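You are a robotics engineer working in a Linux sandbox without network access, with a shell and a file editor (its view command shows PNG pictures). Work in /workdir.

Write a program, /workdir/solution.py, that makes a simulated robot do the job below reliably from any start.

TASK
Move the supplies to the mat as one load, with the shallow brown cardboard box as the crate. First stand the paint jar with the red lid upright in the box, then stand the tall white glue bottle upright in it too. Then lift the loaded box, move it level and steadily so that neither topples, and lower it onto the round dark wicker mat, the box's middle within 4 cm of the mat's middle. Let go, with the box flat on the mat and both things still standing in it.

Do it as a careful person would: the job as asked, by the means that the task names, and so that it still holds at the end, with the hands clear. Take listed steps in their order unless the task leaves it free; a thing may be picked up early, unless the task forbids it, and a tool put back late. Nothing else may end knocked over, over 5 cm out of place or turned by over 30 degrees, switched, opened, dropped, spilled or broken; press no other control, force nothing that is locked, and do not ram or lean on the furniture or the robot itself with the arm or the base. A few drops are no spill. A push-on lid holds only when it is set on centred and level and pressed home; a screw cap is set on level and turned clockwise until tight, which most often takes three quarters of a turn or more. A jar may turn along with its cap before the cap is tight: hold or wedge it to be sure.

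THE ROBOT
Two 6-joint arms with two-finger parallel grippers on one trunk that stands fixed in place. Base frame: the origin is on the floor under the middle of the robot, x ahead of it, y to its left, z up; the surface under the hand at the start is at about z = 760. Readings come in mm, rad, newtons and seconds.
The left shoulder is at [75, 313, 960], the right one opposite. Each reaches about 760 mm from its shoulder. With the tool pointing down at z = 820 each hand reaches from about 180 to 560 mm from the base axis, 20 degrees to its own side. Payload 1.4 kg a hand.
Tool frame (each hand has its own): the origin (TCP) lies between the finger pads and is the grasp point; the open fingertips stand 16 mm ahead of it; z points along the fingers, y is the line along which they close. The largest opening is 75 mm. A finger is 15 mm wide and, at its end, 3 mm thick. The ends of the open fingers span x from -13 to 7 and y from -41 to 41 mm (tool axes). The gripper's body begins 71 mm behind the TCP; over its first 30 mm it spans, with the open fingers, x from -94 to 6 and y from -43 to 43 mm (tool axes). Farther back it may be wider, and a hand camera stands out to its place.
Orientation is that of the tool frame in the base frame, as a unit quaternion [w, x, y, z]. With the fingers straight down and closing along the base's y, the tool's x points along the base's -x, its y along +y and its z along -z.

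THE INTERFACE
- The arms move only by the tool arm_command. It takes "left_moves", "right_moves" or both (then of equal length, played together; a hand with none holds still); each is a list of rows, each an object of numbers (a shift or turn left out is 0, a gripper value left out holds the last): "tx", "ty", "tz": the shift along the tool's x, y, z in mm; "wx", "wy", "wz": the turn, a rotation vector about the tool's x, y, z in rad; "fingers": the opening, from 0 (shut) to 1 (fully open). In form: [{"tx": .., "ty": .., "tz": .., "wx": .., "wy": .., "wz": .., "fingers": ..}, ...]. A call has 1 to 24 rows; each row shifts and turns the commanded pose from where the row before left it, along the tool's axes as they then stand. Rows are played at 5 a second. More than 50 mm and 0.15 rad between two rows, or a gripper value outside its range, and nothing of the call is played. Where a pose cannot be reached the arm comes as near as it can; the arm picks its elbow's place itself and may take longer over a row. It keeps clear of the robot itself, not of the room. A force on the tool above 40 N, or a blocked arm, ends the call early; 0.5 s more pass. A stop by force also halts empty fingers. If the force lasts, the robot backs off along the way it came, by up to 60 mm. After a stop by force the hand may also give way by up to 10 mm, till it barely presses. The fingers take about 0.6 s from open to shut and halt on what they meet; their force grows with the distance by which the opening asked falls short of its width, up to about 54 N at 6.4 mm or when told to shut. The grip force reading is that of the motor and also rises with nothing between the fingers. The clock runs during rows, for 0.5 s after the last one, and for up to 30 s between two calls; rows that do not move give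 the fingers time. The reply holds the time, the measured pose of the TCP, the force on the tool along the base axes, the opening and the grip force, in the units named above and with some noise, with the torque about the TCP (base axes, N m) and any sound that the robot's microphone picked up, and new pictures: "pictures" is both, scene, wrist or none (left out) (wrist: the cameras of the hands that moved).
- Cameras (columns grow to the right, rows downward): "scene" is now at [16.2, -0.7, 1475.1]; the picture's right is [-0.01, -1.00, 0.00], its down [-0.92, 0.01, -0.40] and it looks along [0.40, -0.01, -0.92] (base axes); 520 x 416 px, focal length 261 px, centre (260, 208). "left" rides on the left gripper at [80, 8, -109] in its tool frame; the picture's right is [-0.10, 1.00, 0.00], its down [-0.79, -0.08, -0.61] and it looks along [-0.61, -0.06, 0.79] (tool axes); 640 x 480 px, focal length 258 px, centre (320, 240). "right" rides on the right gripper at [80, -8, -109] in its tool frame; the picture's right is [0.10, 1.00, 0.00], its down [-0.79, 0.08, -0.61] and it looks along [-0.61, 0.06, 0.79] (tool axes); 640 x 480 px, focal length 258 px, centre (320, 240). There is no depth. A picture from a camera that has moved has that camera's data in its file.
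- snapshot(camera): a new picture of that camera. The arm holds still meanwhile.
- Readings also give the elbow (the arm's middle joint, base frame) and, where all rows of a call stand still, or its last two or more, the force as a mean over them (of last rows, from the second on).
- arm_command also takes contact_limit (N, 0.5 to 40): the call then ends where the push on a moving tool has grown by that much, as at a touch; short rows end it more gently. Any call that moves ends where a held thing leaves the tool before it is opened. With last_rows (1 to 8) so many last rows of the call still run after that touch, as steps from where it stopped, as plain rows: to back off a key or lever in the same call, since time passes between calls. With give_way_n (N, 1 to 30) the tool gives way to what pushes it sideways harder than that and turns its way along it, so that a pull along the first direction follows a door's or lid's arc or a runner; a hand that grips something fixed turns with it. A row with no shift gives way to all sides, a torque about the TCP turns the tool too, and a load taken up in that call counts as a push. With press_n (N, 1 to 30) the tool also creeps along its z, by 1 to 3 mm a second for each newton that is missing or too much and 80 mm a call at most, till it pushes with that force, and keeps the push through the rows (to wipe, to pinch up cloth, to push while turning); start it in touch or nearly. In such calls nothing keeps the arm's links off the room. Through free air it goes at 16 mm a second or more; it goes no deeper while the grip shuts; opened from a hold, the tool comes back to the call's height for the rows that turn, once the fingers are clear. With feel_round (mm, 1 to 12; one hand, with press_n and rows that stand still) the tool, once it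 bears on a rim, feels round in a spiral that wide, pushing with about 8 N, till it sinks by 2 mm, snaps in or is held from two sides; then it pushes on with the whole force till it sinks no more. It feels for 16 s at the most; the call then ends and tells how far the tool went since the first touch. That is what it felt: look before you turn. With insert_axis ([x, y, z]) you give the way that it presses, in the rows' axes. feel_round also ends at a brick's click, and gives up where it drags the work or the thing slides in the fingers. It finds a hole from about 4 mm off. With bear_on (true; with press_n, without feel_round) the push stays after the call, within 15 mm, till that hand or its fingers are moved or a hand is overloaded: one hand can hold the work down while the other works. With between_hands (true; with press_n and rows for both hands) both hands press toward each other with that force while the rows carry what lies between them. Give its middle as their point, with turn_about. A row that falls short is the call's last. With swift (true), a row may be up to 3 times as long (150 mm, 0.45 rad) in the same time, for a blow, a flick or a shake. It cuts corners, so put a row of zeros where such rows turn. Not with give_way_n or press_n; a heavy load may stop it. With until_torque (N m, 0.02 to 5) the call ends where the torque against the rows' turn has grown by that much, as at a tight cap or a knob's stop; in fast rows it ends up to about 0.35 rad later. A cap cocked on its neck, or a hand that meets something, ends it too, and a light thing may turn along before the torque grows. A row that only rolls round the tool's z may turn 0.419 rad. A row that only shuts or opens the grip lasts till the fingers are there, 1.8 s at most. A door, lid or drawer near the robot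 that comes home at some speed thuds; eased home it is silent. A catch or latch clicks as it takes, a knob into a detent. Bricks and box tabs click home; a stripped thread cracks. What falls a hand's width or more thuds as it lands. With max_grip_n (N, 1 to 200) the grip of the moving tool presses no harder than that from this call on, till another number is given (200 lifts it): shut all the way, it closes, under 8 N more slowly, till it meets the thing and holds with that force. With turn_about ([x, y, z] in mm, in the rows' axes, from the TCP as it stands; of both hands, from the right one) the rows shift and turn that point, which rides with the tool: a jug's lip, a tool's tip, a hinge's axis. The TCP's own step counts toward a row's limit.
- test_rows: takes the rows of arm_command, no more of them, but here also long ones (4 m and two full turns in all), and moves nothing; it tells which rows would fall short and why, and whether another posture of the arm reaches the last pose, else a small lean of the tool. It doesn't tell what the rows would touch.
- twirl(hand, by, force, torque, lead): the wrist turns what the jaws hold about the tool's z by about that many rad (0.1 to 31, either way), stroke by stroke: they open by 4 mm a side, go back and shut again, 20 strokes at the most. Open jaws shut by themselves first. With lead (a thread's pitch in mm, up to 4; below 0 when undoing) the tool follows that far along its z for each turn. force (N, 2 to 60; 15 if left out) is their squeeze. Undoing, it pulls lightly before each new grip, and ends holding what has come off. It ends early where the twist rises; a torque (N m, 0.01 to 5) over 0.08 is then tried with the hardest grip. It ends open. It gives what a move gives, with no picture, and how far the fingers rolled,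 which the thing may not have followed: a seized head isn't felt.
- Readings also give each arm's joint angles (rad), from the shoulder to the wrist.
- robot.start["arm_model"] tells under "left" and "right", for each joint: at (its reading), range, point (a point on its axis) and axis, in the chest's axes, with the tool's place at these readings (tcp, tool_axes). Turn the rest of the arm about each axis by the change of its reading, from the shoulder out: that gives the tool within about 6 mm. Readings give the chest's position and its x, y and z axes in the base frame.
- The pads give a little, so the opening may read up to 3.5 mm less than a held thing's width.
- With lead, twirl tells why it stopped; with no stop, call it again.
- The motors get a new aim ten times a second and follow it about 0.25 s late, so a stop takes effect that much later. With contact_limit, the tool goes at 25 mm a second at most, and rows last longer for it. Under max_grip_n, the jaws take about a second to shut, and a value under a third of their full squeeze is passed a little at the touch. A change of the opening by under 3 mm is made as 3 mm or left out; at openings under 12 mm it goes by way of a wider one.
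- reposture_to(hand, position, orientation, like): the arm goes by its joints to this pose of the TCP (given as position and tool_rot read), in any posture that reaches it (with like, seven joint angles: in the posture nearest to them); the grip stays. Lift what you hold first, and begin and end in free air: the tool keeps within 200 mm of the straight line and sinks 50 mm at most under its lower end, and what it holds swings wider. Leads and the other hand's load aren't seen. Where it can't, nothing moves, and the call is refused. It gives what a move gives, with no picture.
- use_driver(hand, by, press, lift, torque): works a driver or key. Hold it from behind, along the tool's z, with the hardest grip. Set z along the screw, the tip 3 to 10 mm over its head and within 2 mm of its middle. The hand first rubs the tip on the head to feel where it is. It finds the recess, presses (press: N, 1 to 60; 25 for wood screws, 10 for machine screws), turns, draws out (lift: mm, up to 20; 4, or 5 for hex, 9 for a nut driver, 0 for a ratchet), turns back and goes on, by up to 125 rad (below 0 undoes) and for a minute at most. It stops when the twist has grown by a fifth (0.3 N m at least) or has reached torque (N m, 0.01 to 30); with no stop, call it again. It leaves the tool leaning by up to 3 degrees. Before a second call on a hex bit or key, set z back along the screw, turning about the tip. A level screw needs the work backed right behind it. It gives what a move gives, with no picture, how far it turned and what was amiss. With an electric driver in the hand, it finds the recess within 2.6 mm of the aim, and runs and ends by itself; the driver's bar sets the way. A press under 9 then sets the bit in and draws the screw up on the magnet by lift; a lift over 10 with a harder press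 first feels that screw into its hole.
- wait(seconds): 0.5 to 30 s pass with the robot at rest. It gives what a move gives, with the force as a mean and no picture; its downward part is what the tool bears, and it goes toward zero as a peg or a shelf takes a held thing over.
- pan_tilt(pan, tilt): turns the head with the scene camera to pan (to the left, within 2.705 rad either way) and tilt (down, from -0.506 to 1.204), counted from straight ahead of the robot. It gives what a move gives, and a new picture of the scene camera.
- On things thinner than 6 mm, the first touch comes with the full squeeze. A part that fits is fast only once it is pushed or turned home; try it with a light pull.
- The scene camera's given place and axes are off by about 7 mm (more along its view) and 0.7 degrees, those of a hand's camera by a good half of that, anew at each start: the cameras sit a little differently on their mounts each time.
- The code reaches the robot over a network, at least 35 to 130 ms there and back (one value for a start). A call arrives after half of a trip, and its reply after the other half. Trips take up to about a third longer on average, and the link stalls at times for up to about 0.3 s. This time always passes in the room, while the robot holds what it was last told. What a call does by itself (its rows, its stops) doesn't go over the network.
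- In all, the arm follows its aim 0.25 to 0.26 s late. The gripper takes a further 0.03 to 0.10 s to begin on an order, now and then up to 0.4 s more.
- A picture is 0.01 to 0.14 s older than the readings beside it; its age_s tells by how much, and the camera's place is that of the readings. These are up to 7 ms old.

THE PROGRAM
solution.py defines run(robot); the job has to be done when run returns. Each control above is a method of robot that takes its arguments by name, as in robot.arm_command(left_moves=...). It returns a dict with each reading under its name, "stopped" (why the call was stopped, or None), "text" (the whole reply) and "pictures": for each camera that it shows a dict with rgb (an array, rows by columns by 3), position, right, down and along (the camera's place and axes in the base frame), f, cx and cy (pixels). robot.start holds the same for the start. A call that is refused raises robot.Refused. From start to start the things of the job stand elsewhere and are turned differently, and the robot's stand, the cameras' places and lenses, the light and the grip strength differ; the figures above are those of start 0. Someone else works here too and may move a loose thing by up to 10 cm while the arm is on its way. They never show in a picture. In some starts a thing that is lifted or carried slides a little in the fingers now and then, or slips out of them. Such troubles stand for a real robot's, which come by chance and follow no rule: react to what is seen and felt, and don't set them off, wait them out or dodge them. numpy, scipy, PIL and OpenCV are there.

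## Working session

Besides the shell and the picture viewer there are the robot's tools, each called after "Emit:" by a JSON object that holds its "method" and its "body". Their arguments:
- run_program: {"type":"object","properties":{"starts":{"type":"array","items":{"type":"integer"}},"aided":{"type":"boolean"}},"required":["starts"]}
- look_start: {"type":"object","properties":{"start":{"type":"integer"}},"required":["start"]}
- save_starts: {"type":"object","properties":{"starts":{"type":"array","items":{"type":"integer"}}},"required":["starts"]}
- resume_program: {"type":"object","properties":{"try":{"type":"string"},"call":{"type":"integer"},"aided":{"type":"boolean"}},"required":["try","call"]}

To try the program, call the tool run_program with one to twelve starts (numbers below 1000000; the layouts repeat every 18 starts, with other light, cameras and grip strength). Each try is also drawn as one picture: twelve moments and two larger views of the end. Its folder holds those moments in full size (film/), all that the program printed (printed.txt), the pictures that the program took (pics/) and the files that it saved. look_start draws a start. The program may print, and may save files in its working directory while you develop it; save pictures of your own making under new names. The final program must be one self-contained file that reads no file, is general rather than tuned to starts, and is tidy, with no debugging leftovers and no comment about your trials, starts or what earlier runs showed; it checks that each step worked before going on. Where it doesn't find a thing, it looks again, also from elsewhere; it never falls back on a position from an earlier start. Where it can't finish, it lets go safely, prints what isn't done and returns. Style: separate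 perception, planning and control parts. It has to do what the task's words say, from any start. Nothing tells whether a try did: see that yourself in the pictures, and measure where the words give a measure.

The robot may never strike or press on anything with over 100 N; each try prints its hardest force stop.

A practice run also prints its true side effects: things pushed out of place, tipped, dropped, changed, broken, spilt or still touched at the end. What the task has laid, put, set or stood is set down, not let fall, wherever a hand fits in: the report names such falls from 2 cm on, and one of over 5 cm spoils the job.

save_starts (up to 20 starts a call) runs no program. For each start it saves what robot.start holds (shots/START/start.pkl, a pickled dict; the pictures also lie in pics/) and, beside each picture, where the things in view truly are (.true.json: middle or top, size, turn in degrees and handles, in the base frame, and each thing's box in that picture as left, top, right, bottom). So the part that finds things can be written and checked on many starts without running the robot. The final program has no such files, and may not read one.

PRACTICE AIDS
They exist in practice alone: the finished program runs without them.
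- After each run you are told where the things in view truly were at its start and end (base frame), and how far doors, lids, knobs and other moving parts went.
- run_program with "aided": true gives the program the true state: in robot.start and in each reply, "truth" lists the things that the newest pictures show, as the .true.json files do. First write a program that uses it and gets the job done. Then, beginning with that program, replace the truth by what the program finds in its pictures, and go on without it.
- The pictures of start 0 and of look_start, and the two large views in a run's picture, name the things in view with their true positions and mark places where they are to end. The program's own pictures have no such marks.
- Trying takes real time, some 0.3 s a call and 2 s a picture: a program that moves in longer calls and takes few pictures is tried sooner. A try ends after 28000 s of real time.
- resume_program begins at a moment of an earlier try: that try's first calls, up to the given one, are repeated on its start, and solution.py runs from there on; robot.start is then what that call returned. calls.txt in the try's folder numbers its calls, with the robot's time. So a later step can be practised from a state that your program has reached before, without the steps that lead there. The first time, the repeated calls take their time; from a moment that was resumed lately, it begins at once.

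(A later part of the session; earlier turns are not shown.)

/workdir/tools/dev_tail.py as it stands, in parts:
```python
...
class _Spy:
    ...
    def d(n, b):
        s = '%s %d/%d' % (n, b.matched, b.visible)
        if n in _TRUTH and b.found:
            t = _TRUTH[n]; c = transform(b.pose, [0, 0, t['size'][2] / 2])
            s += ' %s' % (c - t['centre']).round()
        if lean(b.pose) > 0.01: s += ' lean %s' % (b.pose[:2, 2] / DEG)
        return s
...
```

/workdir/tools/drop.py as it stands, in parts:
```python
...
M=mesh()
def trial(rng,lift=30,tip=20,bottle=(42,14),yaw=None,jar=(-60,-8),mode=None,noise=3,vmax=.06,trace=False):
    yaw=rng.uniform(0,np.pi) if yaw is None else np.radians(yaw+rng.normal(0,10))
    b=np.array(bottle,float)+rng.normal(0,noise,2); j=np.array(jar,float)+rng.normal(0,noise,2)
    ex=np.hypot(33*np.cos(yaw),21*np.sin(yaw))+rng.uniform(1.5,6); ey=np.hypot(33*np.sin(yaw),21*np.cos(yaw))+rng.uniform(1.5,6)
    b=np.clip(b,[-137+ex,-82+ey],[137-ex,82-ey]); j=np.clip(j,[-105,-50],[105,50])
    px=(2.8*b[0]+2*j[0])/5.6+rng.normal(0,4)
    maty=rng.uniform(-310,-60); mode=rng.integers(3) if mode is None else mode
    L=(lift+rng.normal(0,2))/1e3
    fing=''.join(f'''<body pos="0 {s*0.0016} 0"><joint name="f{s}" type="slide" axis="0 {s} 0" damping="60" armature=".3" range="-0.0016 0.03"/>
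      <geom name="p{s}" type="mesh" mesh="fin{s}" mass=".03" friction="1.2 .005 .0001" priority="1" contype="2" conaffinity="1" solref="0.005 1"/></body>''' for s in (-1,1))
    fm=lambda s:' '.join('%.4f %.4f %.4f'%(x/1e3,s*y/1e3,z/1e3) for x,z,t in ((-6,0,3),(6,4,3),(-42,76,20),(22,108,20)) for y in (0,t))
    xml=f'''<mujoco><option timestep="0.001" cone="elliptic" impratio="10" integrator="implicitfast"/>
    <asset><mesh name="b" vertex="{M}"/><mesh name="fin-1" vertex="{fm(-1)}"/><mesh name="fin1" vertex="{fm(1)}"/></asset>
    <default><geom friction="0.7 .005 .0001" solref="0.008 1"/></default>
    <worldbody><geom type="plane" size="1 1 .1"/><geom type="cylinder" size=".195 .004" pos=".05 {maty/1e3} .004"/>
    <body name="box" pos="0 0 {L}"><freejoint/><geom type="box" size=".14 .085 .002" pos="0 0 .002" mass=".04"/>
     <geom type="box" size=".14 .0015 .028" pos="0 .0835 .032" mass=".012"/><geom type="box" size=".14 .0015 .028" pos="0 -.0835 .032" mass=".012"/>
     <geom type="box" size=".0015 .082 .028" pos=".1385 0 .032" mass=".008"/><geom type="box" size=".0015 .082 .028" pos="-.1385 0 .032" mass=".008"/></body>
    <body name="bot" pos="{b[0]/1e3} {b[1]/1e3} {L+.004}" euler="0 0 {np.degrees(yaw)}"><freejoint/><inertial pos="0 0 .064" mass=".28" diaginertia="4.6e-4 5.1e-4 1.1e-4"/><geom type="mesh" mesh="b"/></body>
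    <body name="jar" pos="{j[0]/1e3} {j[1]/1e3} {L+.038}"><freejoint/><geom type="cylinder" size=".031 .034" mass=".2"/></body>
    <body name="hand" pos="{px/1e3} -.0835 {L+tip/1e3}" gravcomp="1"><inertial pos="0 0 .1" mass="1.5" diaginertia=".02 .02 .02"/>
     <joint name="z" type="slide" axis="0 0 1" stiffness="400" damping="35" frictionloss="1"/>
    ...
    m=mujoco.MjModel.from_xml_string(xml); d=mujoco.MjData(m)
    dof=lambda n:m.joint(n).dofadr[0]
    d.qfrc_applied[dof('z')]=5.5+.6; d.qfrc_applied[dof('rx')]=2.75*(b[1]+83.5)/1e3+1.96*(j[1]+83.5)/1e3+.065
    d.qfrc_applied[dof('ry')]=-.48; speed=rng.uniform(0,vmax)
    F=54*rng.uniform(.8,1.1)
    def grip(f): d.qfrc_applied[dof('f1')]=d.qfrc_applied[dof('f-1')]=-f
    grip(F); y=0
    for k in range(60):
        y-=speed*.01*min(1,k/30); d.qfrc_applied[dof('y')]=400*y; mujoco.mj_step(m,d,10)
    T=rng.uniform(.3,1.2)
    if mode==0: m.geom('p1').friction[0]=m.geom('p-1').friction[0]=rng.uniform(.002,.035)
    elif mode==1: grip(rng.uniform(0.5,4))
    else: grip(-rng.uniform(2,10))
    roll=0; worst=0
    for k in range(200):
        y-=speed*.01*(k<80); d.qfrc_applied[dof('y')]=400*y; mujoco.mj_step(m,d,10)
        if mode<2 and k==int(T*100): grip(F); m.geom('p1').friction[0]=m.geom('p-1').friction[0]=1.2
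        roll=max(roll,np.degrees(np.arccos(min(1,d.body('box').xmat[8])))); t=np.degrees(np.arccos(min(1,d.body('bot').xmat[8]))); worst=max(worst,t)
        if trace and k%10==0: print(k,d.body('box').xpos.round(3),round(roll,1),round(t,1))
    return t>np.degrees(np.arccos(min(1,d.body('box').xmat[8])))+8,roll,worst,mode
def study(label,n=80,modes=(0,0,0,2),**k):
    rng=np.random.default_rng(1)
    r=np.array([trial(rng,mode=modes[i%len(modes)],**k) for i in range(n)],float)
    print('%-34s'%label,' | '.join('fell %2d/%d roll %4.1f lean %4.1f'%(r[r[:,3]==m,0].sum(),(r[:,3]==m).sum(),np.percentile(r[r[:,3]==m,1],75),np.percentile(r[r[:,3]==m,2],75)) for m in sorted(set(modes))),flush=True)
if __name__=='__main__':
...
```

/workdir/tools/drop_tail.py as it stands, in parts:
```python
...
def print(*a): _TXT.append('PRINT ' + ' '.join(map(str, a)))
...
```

View /workdir/view/a.png

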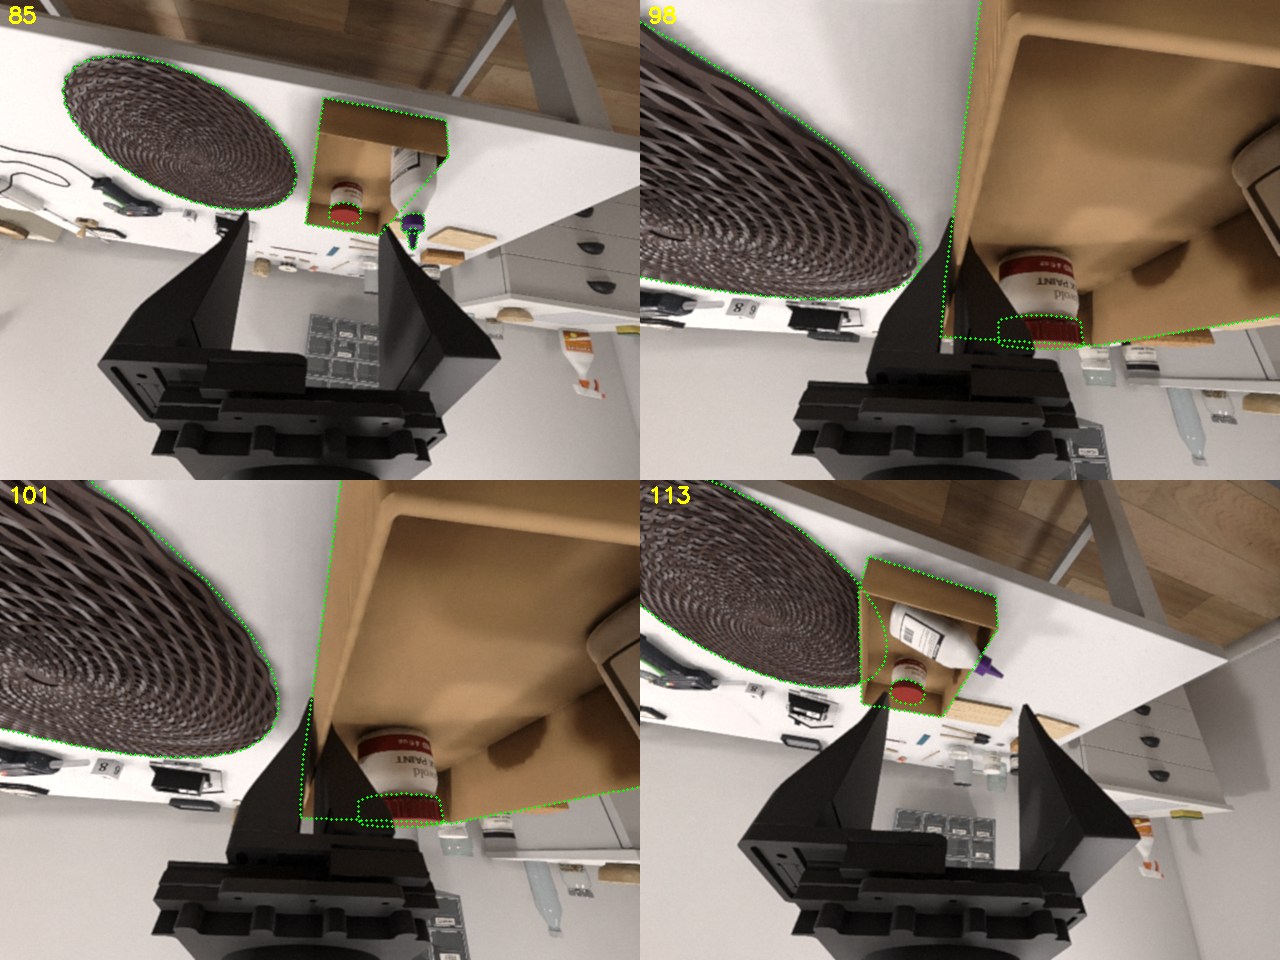

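```bash
cd /workdir; python - <<'E'
s=open('tools/drop.py').read()
s=s.replace('friction="0.7 .005 .0001"','friction="{mu} .005 .0001"').replace("noise=3,vmax","mu=.45,force=54,noise=3,vmax").replace("F=54*","F=force*")
s=s.replace("    elif mode==1:","    elif mode==3: m.geom('p1').friction[0]=m.geom('p-1').friction[0]=.01; visc=4.5/rng.uniform(.03,.15)\n    elif mode==1:")
s=s.replace("d.qfrc_applied[dof('y')]=400*y; mujoco.mj_step(m,d,10)\n        if mode<2","""d.qfrc_applied[dof('y')]=400*y
        if mode!=3: mujoco.mj_step(m,d,10)
        else:
            for _ in range(10):
                B,H=d.body('box'),d.body('hand'); d.xfrc_applied[:]=0
                rim=B.xpos+B.xmat.reshape(3,3)@[px/1e3,-.0835,.06]; up=H.xmat.reshape(3,3)[:,2]; depth=(rim-H.xpos)@up
                if last is None: last=depth
                vf+=.1*((last-depth)/.001-vf); last=depth
                if depth>0:
                    f=np.clip(visc*vf,-8,8)*up; d.xfrc_applied[B.id]=np.r_[f,np.cross(H.xpos+up*depth/2-B.xipos,f)]; d.xfrc_applied[H.id]=np.r_[-f,0,0,0]
                mujoco.mj_step(m,d)
        if mode<2""")
s=s.replace("roll=0; worst=0","roll=0; worst=0; last=None; vf=0; p0=[d.body(n).xpos-d.body('box').xpos for n in ('jar','bot')]")
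s=s.replace("for k in range(200):","for k in range(260 if mode==3 else 200):")
s=s.replace("+8,roll,worst,mode","+8,roll,worst,mode,*[np.linalg.norm((d.body('box').xmat.reshape(3,3).T@(d.body(n).xpos-d.body('box').xpos)-p)[:2])*1e3 for n,p in zip(('jar','bot'),p0)],np.degrees(np.arctan2(d.body('box').xmat[3],d.body('box').xmat[0]))")
s=s.replace("'fell %2d/%d roll %4.1f lean %4.1f'%(","'m%d fell %2d/%d roll %4.1f lean %4.1f j%2.0f b%2.0f yaw%3.0f'%(m,").replace("np.percentile(r[r[:,3]==m,2],75))","np.percentile(r[r[:,3]==m,2],75),*np.median(r[r[:,3]==m,4:],axis=0))").replace("%-34s","%-18s")
open('tools/drop.py','w').write(s)
E
cat > /tmp/s1.py <<'E'
import sys; sys.path.insert(0,'tools')
from drop import *
k=dict(n=60,modes=(0,2,3))
C=dict(bottle=(-113,58),jar=(55,-10))
if sys.argv[1]=='a':
    study('corner 55',lift=55,**C,**k); study('corner 38',lift=38,**C,**k); study('corner 38 deep',lift=38,tip=9,**C,**k); study('corner 30 deep',lift=30,tip=9,**C,**k); study('corner 22 deep',lift=22,tip=9,**C,**k)
else:
    study('old 30',**k); study('old 38 deep',lift=38,tip=9,**k); study('old 30 deep',tip=9,**k); study('old 22 deep',lift=22,tip=9,**k); study('right 30 deep',tip=9,bottle=(70,-15),jar=(-85,-15),**k)
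E
python /tmp/s1.py a > /tmp/a.txt & python /tmp/s1.py b > /tmp/b.txt; wait; cat /tmp/a.txt /tmp/b.txt
```

```text
corner 55          m0 fell  2/20 roll  4.8 lean 13.2 j 3 b 3 yaw -0 | m2 fell  4/20 roll 17.4 lean 20.4 j 5 b 6 yaw -0 | m3 fell  6/20 roll 10.7 lean 34.5 j 2 b 3 yaw -0
corner 38          m0 fell  0/20 roll  4.4 lean  9.0 j 2 b 2 yaw -0 | m2 fell  1/20 roll 11.5 lean  9.8 j 3 b 4 yaw  0 | m3 fell  0/20 roll  5.1 lean  6.5 j 2 b 1 yaw -0
corner 38 deep     m0 fell  1/20 roll  3.0 lean  8.3 j 3 b 3 yaw -0 | m2 fell  0/20 roll 12.0 lean 10.4 j 2 b 4 yaw  0 | m3 fell  0/20 roll  5.1 lean  5.5 j 3 b 2 yaw -0
corner 30 deep     m0 fell  1/20 roll  3.6 lean  6.1 j 2 b 2 yaw  0 | m2 fell  0/20 roll  9.2 lean  8.8 j 2 b 3 yaw  0 | m3 fell  0/20 roll  3.3 lean  3.5 j 2 b 3 yaw  0
corner 22 deep     m0 fell  0/20 roll  3.5 lean  4.5 j 2 b 2 yaw  0 | m2 fell  0/20 roll  6.5 lean  6.9 j 1 b 2 yaw  0 | m3 fell  0/20 roll  3.0 lean  3.1 j 1 b 3 yaw  0
old 30             m0 fell  0/20 roll  2.3 lean  5.9 j 2 b 2 yaw -0 | m2 fell  6/20 roll  8.3 lean 45.4 j 2 b 1 yaw  0 | m3 fell  0/20 roll  3.9 lean  4.6 j 4 b 2 yaw -0
old 38 deep        m0 fell  2/20 roll  2.6 lean  9.1 j 3 b 3 yaw -0 | m2 fell 11/20 roll 12.6 lean 63.4 j 4 b 4 yaw  0 | m3 fell  0/20 roll  6.3 lean  7.5 j 6 b 5 yaw -0
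old 30 deep        m0 fell  2/20 roll  3.4 lean  7.3 j 4 b 3 yaw  0 | m2 fell  6/20 roll  9.6 lean 45.5 j 2 b 1 yaw  0 | m3 fell  0/20 roll  4.0 lean  4.6 j 4 b 6 yaw  0
old 22 deep        m0 fell  0/20 roll  3.1 lean  3.6 j 2 b 3 yaw  0 | m2 fell  3/20 roll  6.7 lean  6.7 j 2 b 1 yaw  0 | m3 fell  0/20 roll  2.4 lean  2.5 j 3 b 6 yaw  0
right 30 deep      m0 fell  0/20 roll  3.4 lean  3.9 j 2 b 2 yaw  0 | m2 fell  4/20 roll  9.3 lean 11.7 j 3 b 1 yaw  0 | m3 fell  0/20 roll  3.4 lean  3.5 j 4 b 3 yaw  0
```

```bash
cd /workdir; cp -r src view/src_v17; cp view/final.py view/solution_v17.py; cat > /tmp/l.py <<'E'
import pickle,numpy as np
for r in ('023_start408','022_start16','019_start326','022_start2','022_start7','022_start9'):
    L=pickle.load(open(f'runs/{r}/log.pkl','rb'))
    out=[]
    for i,e in enumerate(L):
        for cam in e[2].get('pictures',{}):
            t=[t for t in e[2].get('truth',[]) if t['name']=='glue bottle' and 'centre' in t]
            if (t and t[0]['tilt']>12) or (r=='023_start408' and i>105): out.append(f'{i}{cam[0]}'); last=t
    print(r,' '.join(out[:16]),last)
E
python /tmp/l.py | cut -c1-330
```

```text
023_start408 109s 113r 116s 120r 123s 127r 130s 134r 137s 141r 144s 148r 151s 155r 158s 162r []
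022_start16 113s 116r 118s 121r 123s 126r 128s 131r 133s 136r 138s 141r 143s 146r 148s 151r [{'name': 'glue bottle', 'centre': [361.0, 92.0, 814.0], 'size': [66.0, 42.0, 175.0], 'yaw': 18.0, 'tilt': 68, 'foot_top_z': [762.0, 866.0]}]
019_start326 24s 27l 29l 31l 35l 37l 39l 41l 44l 46l 48l 57s 60l 62l 64s 67l [{'name': 'glue bottle', 'centre': [292.0, 404.0, 781.0], 'size': [66.0, 42.0, 175.0], 'yaw': -98.0, 'tilt': 90, 'foot_top_z': [758.0, 803.0]}]
022_start2 83r 87s [{'name': 'glue bottle', 'centre': [344.0, -58.0, 821.0], 'size': [66.0, 42.0, 175.0], 'yaw': -179.0, 'tilt': 65, 'foot_top_z': [763.0, 878.0]}]
022_start7 123r 127s [{'name': 'glue bottle', 'centre': [425.0, 50.0, 854.0], 'size': [66.0, 42.0, 175.0], 'yaw': -6.0, 'tilt': 19, 'foot_top_z': [764.0, 943.0]}]
022_start9 147s [{'name': 'glue bottle', 'centre': [318.0, 75.0, 819.0], 'size': [66.0, 42.0, 175.0], 'yaw': -26.0, 'tilt': 66, 'foot_top_z': [763.0, 875.0]}]
```

```bash
cd /workdir; ls; wc -l src/*.py; cat src/a_head.py
```

```text
__pycache__
pics
runs
shots
solution.py
src
start0
tools
view
  179 src/a_head.py
  351 src/b_perception.py
  244 src/c_planning.py
  158 src/d_control.py
  299 src/e_job.py
 1231 total
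"""Stand the paint jar and the glue bottle in the box, then carry the box onto the mat.

The head camera finds the four things. Each hand then fits their known outlines in its own
pictures, which tells both where they are and where the hand truly is. The left hand loads
the box; the right hand pinches a long wall and carries it. After every step, and after
anything unexpected, the table is surveyed again and the next step follows from what is seen.

Lengths are in mm, angles in rad, and a pose is a 4 x 4 matrix in the base frame.
"""

from dataclasses import dataclass, field
from itertools import product

import cv2
import numpy as np
from scipy.linalg import block_diag
from scipy.spatial.transform import Rotation

TABLE_Z = 760.0
DEG = np.pi / 180


class Setback(Exception):
    """A step did not go as planned; the job goes on from a fresh look."""


# ======================================================================================
# Geometry
# ======================================================================================

def rotation(vector):
    return cv2.Rodrigues(np.asarray(vector, float))[0]


def make_pose(place, axes=None):
    pose = np.eye(4)
    pose[:3, 3] = place
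    if axes is not None:
        pose[:3, :3] = axes
    return pose


def transform(pose, points):
    return np.asarray(points, float) @ pose[:3, :3].T + pose[:3, 3]


def inverse(pose):
    return make_pose(-pose[:3, :3].T @ pose[:3, 3], pose[:3, :3].T)


def nudged(pose, step):
    """The pose shifted by step[:3] and turned about its own origin by step[3:]."""
    return make_pose(pose[:3, 3] + step[:3], rotation(step[3:]) @ pose[:3, :3])


def step_between(start, end):
    turn = Rotation.from_matrix(end[:3, :3] @ start[:3, :3].T).as_rotvec()
    return np.r_[end[:3, 3] - start[:3, 3], turn]


def raised(pose, height):
    return make_pose(pose[:3, 3] + [0, 0, height], pose[:3, :3])


def at_height(pose, z):
    return raised(pose, z - pose[2, 3])


def distance(a, b):
    return float(np.linalg.norm(a[:3, 3] - b[:3, 3]))


def heading(pose):
    return float(np.arctan2(pose[1, 0], pose[0, 0]))


def lean(pose):
    """The angle between a thing's own up and the vertical."""
    return float(np.arccos(np.clip(pose[2, 2], -1, 1)))


def upright(place, yaw=0.0):
    return make_pose(place, rotation([0, 0, yaw]))


def tool_pose(place, yaw, tilt):
    """A hand whose fingers point down, tilted forward toward the direction yaw."""
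    return make_pose(place, rotation([0, 0, yaw]) @ rotation([0, np.pi - tilt, 0]))


def facing(tool):
    """The yaw of a hand."""
    return float(np.arctan2(-tool[0, 1], tool[1, 1]))


def ring(radius, z, count=40):
    angle = np.arange(count) * 2 * np.pi / count
    return np.c_[radius * np.cos(angle), radius * np.sin(angle), np.full(count, float(z))]


def rings(*profile, count=40):
    return np.vstack([ring(radius, z, count) for radius, z in profile])


def grid(xs, ys, zs):
    return np.array(list(product(xs, ys, zs)), float)


def without(things, *names):
    return {name: value for name, value in things.items() if name not in names}


# ======================================================================================
# The things, each in its own frame with the origin under the middle of its foot
# ======================================================================================

@dataclass
class Shape:
    """What a thing looks like."""
    parts: list                # (colour, corners of a convex part, roughness of its edge)
    solid: np.ndarray = None   # corners of all of it, for what it hides
    colour: str = None         # the colour by which a search knows it
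    inside: np.ndarray = None  # points that must show that colour ...
    low: np.ndarray = None     # ... and pairs of points around it, one of which must not
    high: np.ndarray = None
    pitch: float = 6.0         # spacing of the places tried in a search
    yaws: tuple = (0.0,)
    share: float = 0.6         # of its outline that has to show; glare may wash out the rest


BOX_HALF = np.array([140.0, 85.0])
BOX_HEIGHT, BOX_FLOOR, BOX_WALL = 60.0, 4.0, 3.0
MAT_RADIUS, MAT_HEIGHT = 195.0, 8.0
PROFILES = {  # (radius, z); the oval bottle is taken at its widest
    "jar": [(31, 0), (31, 68)],
    "bottle": [(33, 0), (33, 100), (13, 131), (14.5, 148), (7, 150), (3, 175)],
}
WEIGHTS = {"jar": 2.0, "bottle": 2.8, "box": 0.8}  # newtons
CENTRES = {"jar": (0, 0, 34), "bottle": (0, 0, 60), "box": (0, 0, 18)}
SUPPLIES = ("jar", "bottle")


def box_border(margin, z):
    x, y = BOX_HALF + margin
    return np.r_[grid(np.linspace(-120, 120, 6), (-y, y), [z]),
                 grid((-x, x), np.linspace(-65, 65, 4), [z])]


BOX_CORNERS = grid(np.linspace(-140, 140, 8), np.linspace(-85, 85, 5), (0, BOX_HEIGHT))
MAT_CORNERS = rings((MAT_RADIUS, 1), (MAT_RADIUS, 6), count=64)
SHAPES = {
    "box": Shape(
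        [("card", BOX_CORNERS, 0.3)], BOX_CORNERS, "card",
        np.r_[box_border(-14, BOX_HEIGHT), grid((-70, 0, 70), (-25, 25), [BOX_HEIGHT])],
        box_border(22, 0), box_border(22, BOX_HEIGHT),
        pitch=14.0, yaws=tuple(np.arange(-90, 90, 6) * DEG)),
    "mat": Shape(
        [("dim", MAT_CORNERS, 2.5)], MAT_CORNERS, "wicker",
        ring(175, 6, 24), ring(220, 0, 24), ring(220, 8, 24), pitch=12.0),
    "jar": Shape(
        [("red", rings((30.3, 53), (30.3, 68)), 0.3)], rings(*PROFILES["jar"]), "red",
        np.r_[ring(20, 68, 8), [[0, 0, 68]]], ring(44, 53, 10), ring(44, 68, 10), share=0.4),
    "bottle": Shape(
        [("purple", rings((14.4, 132.8), (14.4, 147.7), count=24), 0.3),
         ("purple", rings((7.2, 150), (3.2, 175), count=12), 0.3)],
        rings(*PROFILES["bottle"], count=16), "purple",
        np.r_[ring(7, 141, 4), grid([0], [0], (148, 157, 165))],
        np.r_[ring(27, 133, 8), grid([0], [0], (198, 206, 214))],
        np.r_[ring(27, 148, 8), grid([0], [0], (198, 206, 214))], pitch=4.0),
}

FULL_OPENING = 75.0
FINGER = np.array([  # corners of one finger in the tool frame, y counted outward from its pad
    [6.4, 0, 15], [6.5, 2.5, 14.8], [-4.7, 0, 14.6], [6.5, 7, -11.1], [-21, 0, -4],
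    [6.5, 23.1, -50], [6.5, 23, -70.7], [-65, 0, -72]])


def finger_corners(opening):
    return [FINGER * [1, side, 1] + [0, side * opening / 2, 0] for side in (-1, 1)]
```

```bash
cd /workdir; cat src/b_perception.py
```

```text
# ======================================================================================
# Perception
# ======================================================================================

def ramp(value, zero, one):
    return np.clip((value - zero) / (one - zero), 0, 1)


def sample(image, pixels):
    flat = np.clip(pixels, -1e4, 1e4).astype(np.float32)
    return cv2.remap(image, flat[..., 0], flat[..., 1], cv2.INTER_LINEAR,
                     borderMode=cv2.BORDER_REPLICATE)


class View:
    """One picture: its camera, and for each tell-tale colour how well every pixel shows it."""

    def __init__(self, picture):
        u, _, vt = np.linalg.svd(np.array([picture[k] for k in ("right", "down", "along")]).T)
        self.camera = make_pose(picture["position"], u @ vt)
        self.focal = picture["f"]
        self.centre = np.array([picture["cx"], picture["cy"]]) - 0.5
        self.size = np.array(picture["rgb"].shape[1::-1])
        rgb = cv2.GaussianBlur(picture["rgb"].astype(np.float32), (0, 0), 0.7)
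        self.colour = (rgb + 3) / (self._white(rgb) + 3)
        self.shows = self._classified(self.colour, burnt=ramp(rgb[..., 0], 240, 250))
        self.blocked = np.zeros(self.size[::-1], np.uint8)  # by the hand or what it holds

    @staticmethod
    def _white(rgb):
        """The picture's own white, taken from the brighter grey pixels."""
        pixels = rgb[::3, ::3].reshape(-1, 3) + 1
        grey = pixels[pixels.min(1) > 0.72 * pixels.max(1)]
        tinted = grey[grey.max(1) < 251]
        if len(tinted) < 100:
            return np.percentile(pixels, 75, axis=0).astype(np.float32)
        tint = np.median(tinted[tinted.sum(1) >= np.median(tinted.sum(1))], axis=0)
        return tint / tint.mean() * np.percentile(grey.mean(1), 75)

    @staticmethod
    def _classified(colour, burnt):
        def ratios(image):
            red, green, blue = np.moveaxis(np.log(image), 2, 0)
            return red - green, green - blue, image.mean(2)

        rg, gb, light = ratios(colour)
        soft_rg, soft_gb, soft_light = ratios(cv2.GaussianBlur(colour, (0, 0), 2))
        matt = cv2.morphologyEx(light, cv2.MORPH_OPEN, np.ones((5, 5)))  # without highlights
        lit = ramp(light, 0.06, 0.1)
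        dim = ramp(matt, 0.68, 0.5) * ramp(np.abs(soft_gb), 0.22, 0.15)
        return {
            "card": (ramp(gb, 0.18, 0.3) * np.maximum(ramp(rg, 0.08, 0.15), burnt)
                     * ramp(rg - gb, 0.2, 0.05) * ramp(light, 0.1, 0.16)),
            "red": ramp(rg - np.abs(gb), 0.15, 0.4) * lit,
            "purple": ramp(-gb, 0.14, 0.35) * ramp(rg, 0.04, 0.15) * lit,
            "wicker": (dim * ramp(soft_light, 0.1, 0.15)
                       * ramp(soft_rg, 0.02, 0.07) * ramp(soft_rg, 0.4, 0.3)),
            "dim": dim,
            "dark": -np.log(light + 0.05),
        }

    def project(self, points):
        """The pixels of points in the base frame, and their depths."""
        local = transform(inverse(self.camera), points)
        depth = local[..., 2]
        return local[..., :2] / np.maximum(depth, 1)[..., None] * self.focal + self.centre, depth

    def contains(self, pixels, margin=4):
        return ((pixels > margin) & (pixels < self.size - 1 - margin)).all(-1)

    def paint(self, mask, corners, border=5):
        """Mark in the mask what a convex solid covers."""
        pixels, depth = self.project(corners)
        if (depth > 10).sum() >= 3:
            hull = cv2.convexHull(np.rint(pixels[depth > 10].clip(-5e3, 5e3)).astype(np.int32))
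            cv2.fillConvexPoly(mask, hull, 1)
            cv2.polylines(mask, [hull], True, 1, border)

    def outline(self, corners, gap=4.0):
        """Points along the silhouette of a convex solid, and its outward normals there."""
        pixels, depth = self.project(corners)
        ahead = np.flatnonzero(depth > 10)
        if len(ahead) < 3:
            return np.zeros((0, 3)), np.zeros((0, 2))
        first = ahead[cv2.convexHull(pixels[ahead].astype(np.float32), returnPoints=False)[:, 0]]
        second = np.roll(first, -1)
        along = pixels[second] - pixels[first]
        length = np.linalg.norm(along, axis=1) + 1e-9
        normals = np.c_[along[:, 1], -along[:, 0]] / length[:, None]
        normals *= np.sign(((pixels[first] - pixels[first].mean(0)) * normals).sum())
        travelled = np.r_[0, np.cumsum(length)]
        marks = np.arange(gap / 2, travelled[-1], gap)
        side = np.searchsorted(travelled, marks) - 1
        share = (marks - travelled[side]) / length[side]
        a, b = first[side], second[side]
        share = (share * depth[a] / (share * depth[a] + (1 - share) * depth[b]))[:, None]
        return corners[a] * (1 - share) + corners[b] * share, normals[side]

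    def edges(self, colour, pixels, normals, reach):
        """Where the colour ends near each pixel, sought along its normal, and if it does."""
        def line(middle, offsets):
            return middle[:, None] + offsets[None, :, None] * normals[:, None]

        offsets = np.arange(-reach - 4, reach + 5.0)
        shown = sample(self.shows[colour], line(pixels, offsets))
        drop = (shown[:, :-8] + shown[:, 1:-7] + shown[:, 2:-6]
                - shown[:, 6:-2] - shown[:, 7:-1] - shown[:, 8:]) / 3
        drop += 0.1 * (shown[:, 3:-5] - shown[:, 5:-3])
        offsets = offsets[4:-4]
        best = np.argmax(drop * (1 - 0.3 * np.abs(offsets) / reach), axis=1)
        rough = pixels + offsets[best, None] * normals

        fine = np.arange(-3, 3.01, 0.5)
        profile = sample(self.colour, line(rough, fine))
        change = np.einsum("ijk,ik->ij", np.diff(profile, axis=1), profile[:, -1] - profile[:, 0])
        weight = np.maximum(change, 0) ** 3 + 1e-12
        shift = weight @ (fine[1:] + fine[:-1]) / 2 / weight.sum(1)
        return rough + shift[:, None] * normals, drop[np.arange(len(best)), best] > 0.5


@dataclass
class Body:
    """A shape to be fitted in a picture, starting from where it is believed to be."""
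    shape: Shape
    pose: np.ndarray
    doubt: np.ndarray          # how far its shift and turn may be off
    hidden_by: list = field(default_factory=list)
    visible: int = 0           # points of its outline that are in view
    matched: int = 0           # those that lie on an edge of its colour

    @property
    def agreement(self):
        return self.matched / max(self.visible, 1)

    @property
    def found(self):
        return self.matched >= max(4, self.shape.share * self.visible - 2)


def doubt(across, up=0.0, tilt=0.0, yaw=0.0):
    return np.diag(np.array([across, across, up, tilt, tilt, yaw], float))


HEAD_DOUBT = doubt(7, 9, 0.7 * DEG, 0.7 * DEG)
HAND_DOUBT = doubt(4, 2, DEG, DEG)             # shortly after the hand was last located ...
WIDE_DOUBT = doubt(12, 12, 4 * DEG, 4 * DEG)   # ... and after a long way


def trace(view, body, reach):
    """Pair points of a body's outline with edges in the picture."""
    hidden = view.blocked.copy()
    for other in body.hidden_by:
        view.paint(hidden, transform(other.pose, other.shape.solid))
    body.visible = 0
    pairs = []
    for colour, corners, roughness in body.shape.parts:
        covered = hidden.copy()
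        for other_colour, other, _ in body.shape.parts:
            if other_colour == colour and other is not corners:
                view.paint(covered, transform(body.pose, other), border=1)
        points, normals = view.outline(transform(body.pose, corners))
        pixels, depth = view.project(points)
        clear = view.contains(pixels)
        if clear.any():
            clear &= sample(covered, (pixels + normals)[None])[0] == 0
        if not clear.any():
            continue
        body.visible += int(clear.sum())
        edge, good = view.edges(colour, pixels[clear], normals[clear], reach)
        good &= view.contains(edge) & (sample(hidden, edge[None])[0] == 0)
        slack = np.hypot(1, roughness * view.focal / depth[clear])
        local = transform(inverse(body.pose), points[clear])
        pairs.append(np.c_[local, normals[clear], edge, slack][good])
    return np.vstack(pairs + [np.zeros((0, 8))])


def misfit(view, body, pairs):
    """How far each traced point lies from its edge, and how that changes as it moves."""
    points, normals, slack = transform(body.pose, pairs[:, :3]), pairs[:, 3:5], pairs[:, 7]
    pixels, depth = view.project(points)
    error = ((pixels - pairs[:, 5:7]) * normals).sum(1) / slack
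    slope = np.c_[view.focal * normals, -((pixels - view.centre) * normals).sum(1)]
    return points, error, slope @ view.camera[:3, :3].T / (np.maximum(depth, 1) * slack)[:, None]


def align(view, camera_doubt, bodies, reaches):
    """Move the camera and the bodies, within their doubts, until outlines and edges agree."""
    spread = block_diag(camera_doubt, *(body.doubt for body in bodies))
    camera, poses = view.camera, [body.pose for body in bodies]
    state = np.zeros(len(spread))
    for reach in reaches:
        traces = [trace(view, body, reach) for body in bodies]
        for turn in range(4):
            scale = max(reach / (3 + 1.2 * turn), 0.6)
            normal, pull = np.eye(len(state)), state.copy()
            for index, (body, pairs) in enumerate(zip(bodies, traces), 1):
                points, error, slope = misfit(view, body, pairs)
                rows = np.zeros((len(error), len(state)))
                rows[:, 6 * index:6 * index + 6] = np.c_[
                    slope, np.cross(points - body.pose[:3, 3], slope)]
                rows[:, :6] = -np.c_[slope, np.cross(points - view.camera[:3, 3], slope)]
                rows = rows @ spread
                weight = 1 / (1 + (error / scale) ** 2) / (2 * scale) ** 2
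                normal += rows.T @ (rows * weight[:, None])
                pull += rows.T @ (weight * error)
                body.matched = int((np.abs(error) < 1.5).sum())
            state -= np.linalg.solve(normal, pull)
            steps = (spread @ state).reshape(-1, 6)
            view.camera = nudged(camera, steps[0])
            for body, pose, step in zip(bodies, poses, steps[1:]):
                body.pose = nudged(pose, step)


def search(view, shape, xs, ys, z):
    """The upright pose within the x and y ranges at which a shape shows best, and how well."""
    places = grid(np.arange(*xs, shape.pitch), np.arange(*ys, shape.pitch), [z])
    shows = view.shows[shape.colour] * (view.blocked == 0)
    shows = cv2.GaussianBlur(shows.astype(np.float32), (0, 0), 0.8)

    def probe(points, yaw):
        pixels, depth = view.project(places[:, None] + points @ rotation([0, 0, yaw]).T)
        column, row = np.moveaxis(np.clip(np.rint(pixels), 0, view.size - 1).astype(int), 2, 0)
        return shows[row, column] * (view.contains(pixels, 0) & (depth > 10))

    best, best_score = None, -1.0
    for yaw in shape.yaws:
        around = np.minimum(probe(shape.low, yaw), probe(shape.high, yaw))
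        score = probe(shape.inside, yaw).mean(1) - around.mean(1)
        if score.max() > best_score:
            best, best_score = upright(places[score.argmax()], yaw), float(score.max())
    return best, best_score


def fit_fingers(view, tool, opening):
    """The tool's pose as its camera sees the fingers, and how many points bear that out."""
    parts = [("dark", corners[span], 0.1) for corners in finger_corners(opening)
             for span in (slice(0, 5), slice(3, 8))]
    body = Body(Shape(parts), tool, doubt(4, 4))
    align(view, doubt(0), [body], (18, 10, 5, 3, 3))
    return (body.pose, body.matched) if body.matched >= 80 else (tool, 0)


def mask_gripper(view, tool, opening):
    for corners in finger_corners(opening) + [grid((-94, 8), (-46, 46), (-62, -100))]:
        view.paint(view.blocked, transform(tool, corners))


def fit_load(view, tool, held):
    """How the held things have slid between the pads, as a pose in the tool frame, or None."""
    parts = [(colour, transform(pose, corners), roughness)
             for name, pose in held.items() for colour, corners, roughness in SHAPES[name].parts]
    shape = Shape(parts, share=min(SHAPES[name].share for name in held))
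    play = block_diag(tool[:3, :3], tool[:3, :3]) @ np.diag([4, 1, 5, DEG, 2 * DEG, DEG / 3])
    bodies = [Body(shape, raised(tool, -sag), play) for sag in (0, 0, 15, 30, 42)]
    align(view, doubt(0), bodies[:1], (8, 5, 3, 3))
    if bodies[0].agreement < 0.8:
        for body in bodies[1:]:
            align(view, doubt(0), [body], (28, 18, 10, 5, 3))
    best = max(bodies, key=lambda body: body.agreement + 0.12 * (body is bodies[0]))
    return inverse(tool) @ best.pose if best.found else None


def in_box(things, name):
    return bool((np.abs(transform(inverse(things["box"]), things[name][:3, 3])[:2])
                 < BOX_HALF).all())


def share_on_mat(things, name):
    """How much of a thing's foot lies over the mat."""
    if "mat" not in things or name == "mat":
        return 0.0
    foot = transform(things[name], box_border(-10, 0) if name == "box" else ring(20, 0, 8))
    return float((np.linalg.norm((foot - things["mat"][:3, 3])[:, :2], axis=1) < MAT_RADIUS).mean())


def rested(things, name):
    """A thing's pose, put at the height of what it stands on."""
    if name in SUPPLIES and "box" in things and in_box(things, name):
        return at_height(things[name], things["box"][2, 3] + BOX_FLOOR)
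    share = share_on_mat(things, name)
    return at_height(things[name], TABLE_Z + MAT_HEIGHT * (0 if share == 0 else max(share, 0.5)))


def bodies_of(view, things, across):
    """The things as bodies to fit, each with its doubt and with those that may hide it."""
    bodies = {}
    for name, pose in things.items():
        unsure = doubt(across, yaw=2 * DEG * (name == "box"))
        if 0 < share_on_mat(things, name) < 1 or lean(pose) > 0.5 * DEG:
            unsure += doubt(0, 3, 2 * DEG)
        bodies[name] = Body(SHAPES[name], pose, unsure)

    def rank(name):
        away = np.linalg.norm((things[name] - view.camera)[:2, 3])
        return {"mat": 2, "box": 1}.get(name, 0), away

    for name, body in bodies.items():
        body.hidden_by = [bodies[other] for other in things if rank(other) < rank(name)]
    return bodies


def seek(view, things, name, span=None):
    """Search a picture for one thing, around its last place or all over the table."""
    xs, ys, z = (150, 760), (-620, 640), TABLE_Z
    if span:
        x, y, z = things[name][:3, 3]
        xs, ys = (x - span, x + span), (y - span, y + span)
    pose, score = search(view, SHAPES[name], xs, ys, z)
    partly_seen = span and name not in SUPPLIES
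    if score < (0.15 if partly_seen else 0.5):
        return None
    things = {**things, name: pose}
    things[name] = rested(things, name)
    body = bodies_of(view, things, 12)[name]
    align(view, doubt(0), [body], (14, 8, 5, 3))
    sure = body.matched >= max(50, 0.75 * body.visible) if partly_seen else body.found
    return body.pose if sure else None


def fit_things(view, camera_doubt, things):
    """Fit the camera and the things to a picture; in wide doubt the big things go first."""
    bodies = bodies_of(view, things, 4)
    if camera_doubt is WIDE_DOUBT:
        align(view, camera_doubt, list(without(bodies, *SUPPLIES).values()), (36, 24, 12, 6))
    align(view, camera_doubt, list(bodies.values()), (14, 8, 5, 3, 3))
    return bodies


def observe(view, things, *camera_doubts):
    """The things that a picture shows, at their places; one that has moved is sought anew."""
    camera, attempts = view.camera, []
    for camera_doubt in camera_doubts:
        view.camera = camera
        bodies = fit_things(view, camera_doubt, things)
        strays = [name for name, body in bodies.items() if body.visible >= 8 and not body.found]
        if not strays:
            break
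        attempts.append((strays, camera_doubt))
    else:
        strays, camera_doubt = min(attempts, key=lambda attempt: len(attempt[0]))
        view.camera = camera
        steady = without(things, *strays)
        fit_things(view, camera_doubt, steady)
        for name in strays:
            pose = seek(view, things, name, span=130)
            if pose is not None:
                steady[name] = pose
        bodies = fit_things(view, camera_doubts[0], steady)
    return {name: body.pose for name, body in bodies.items() if body.found}
```

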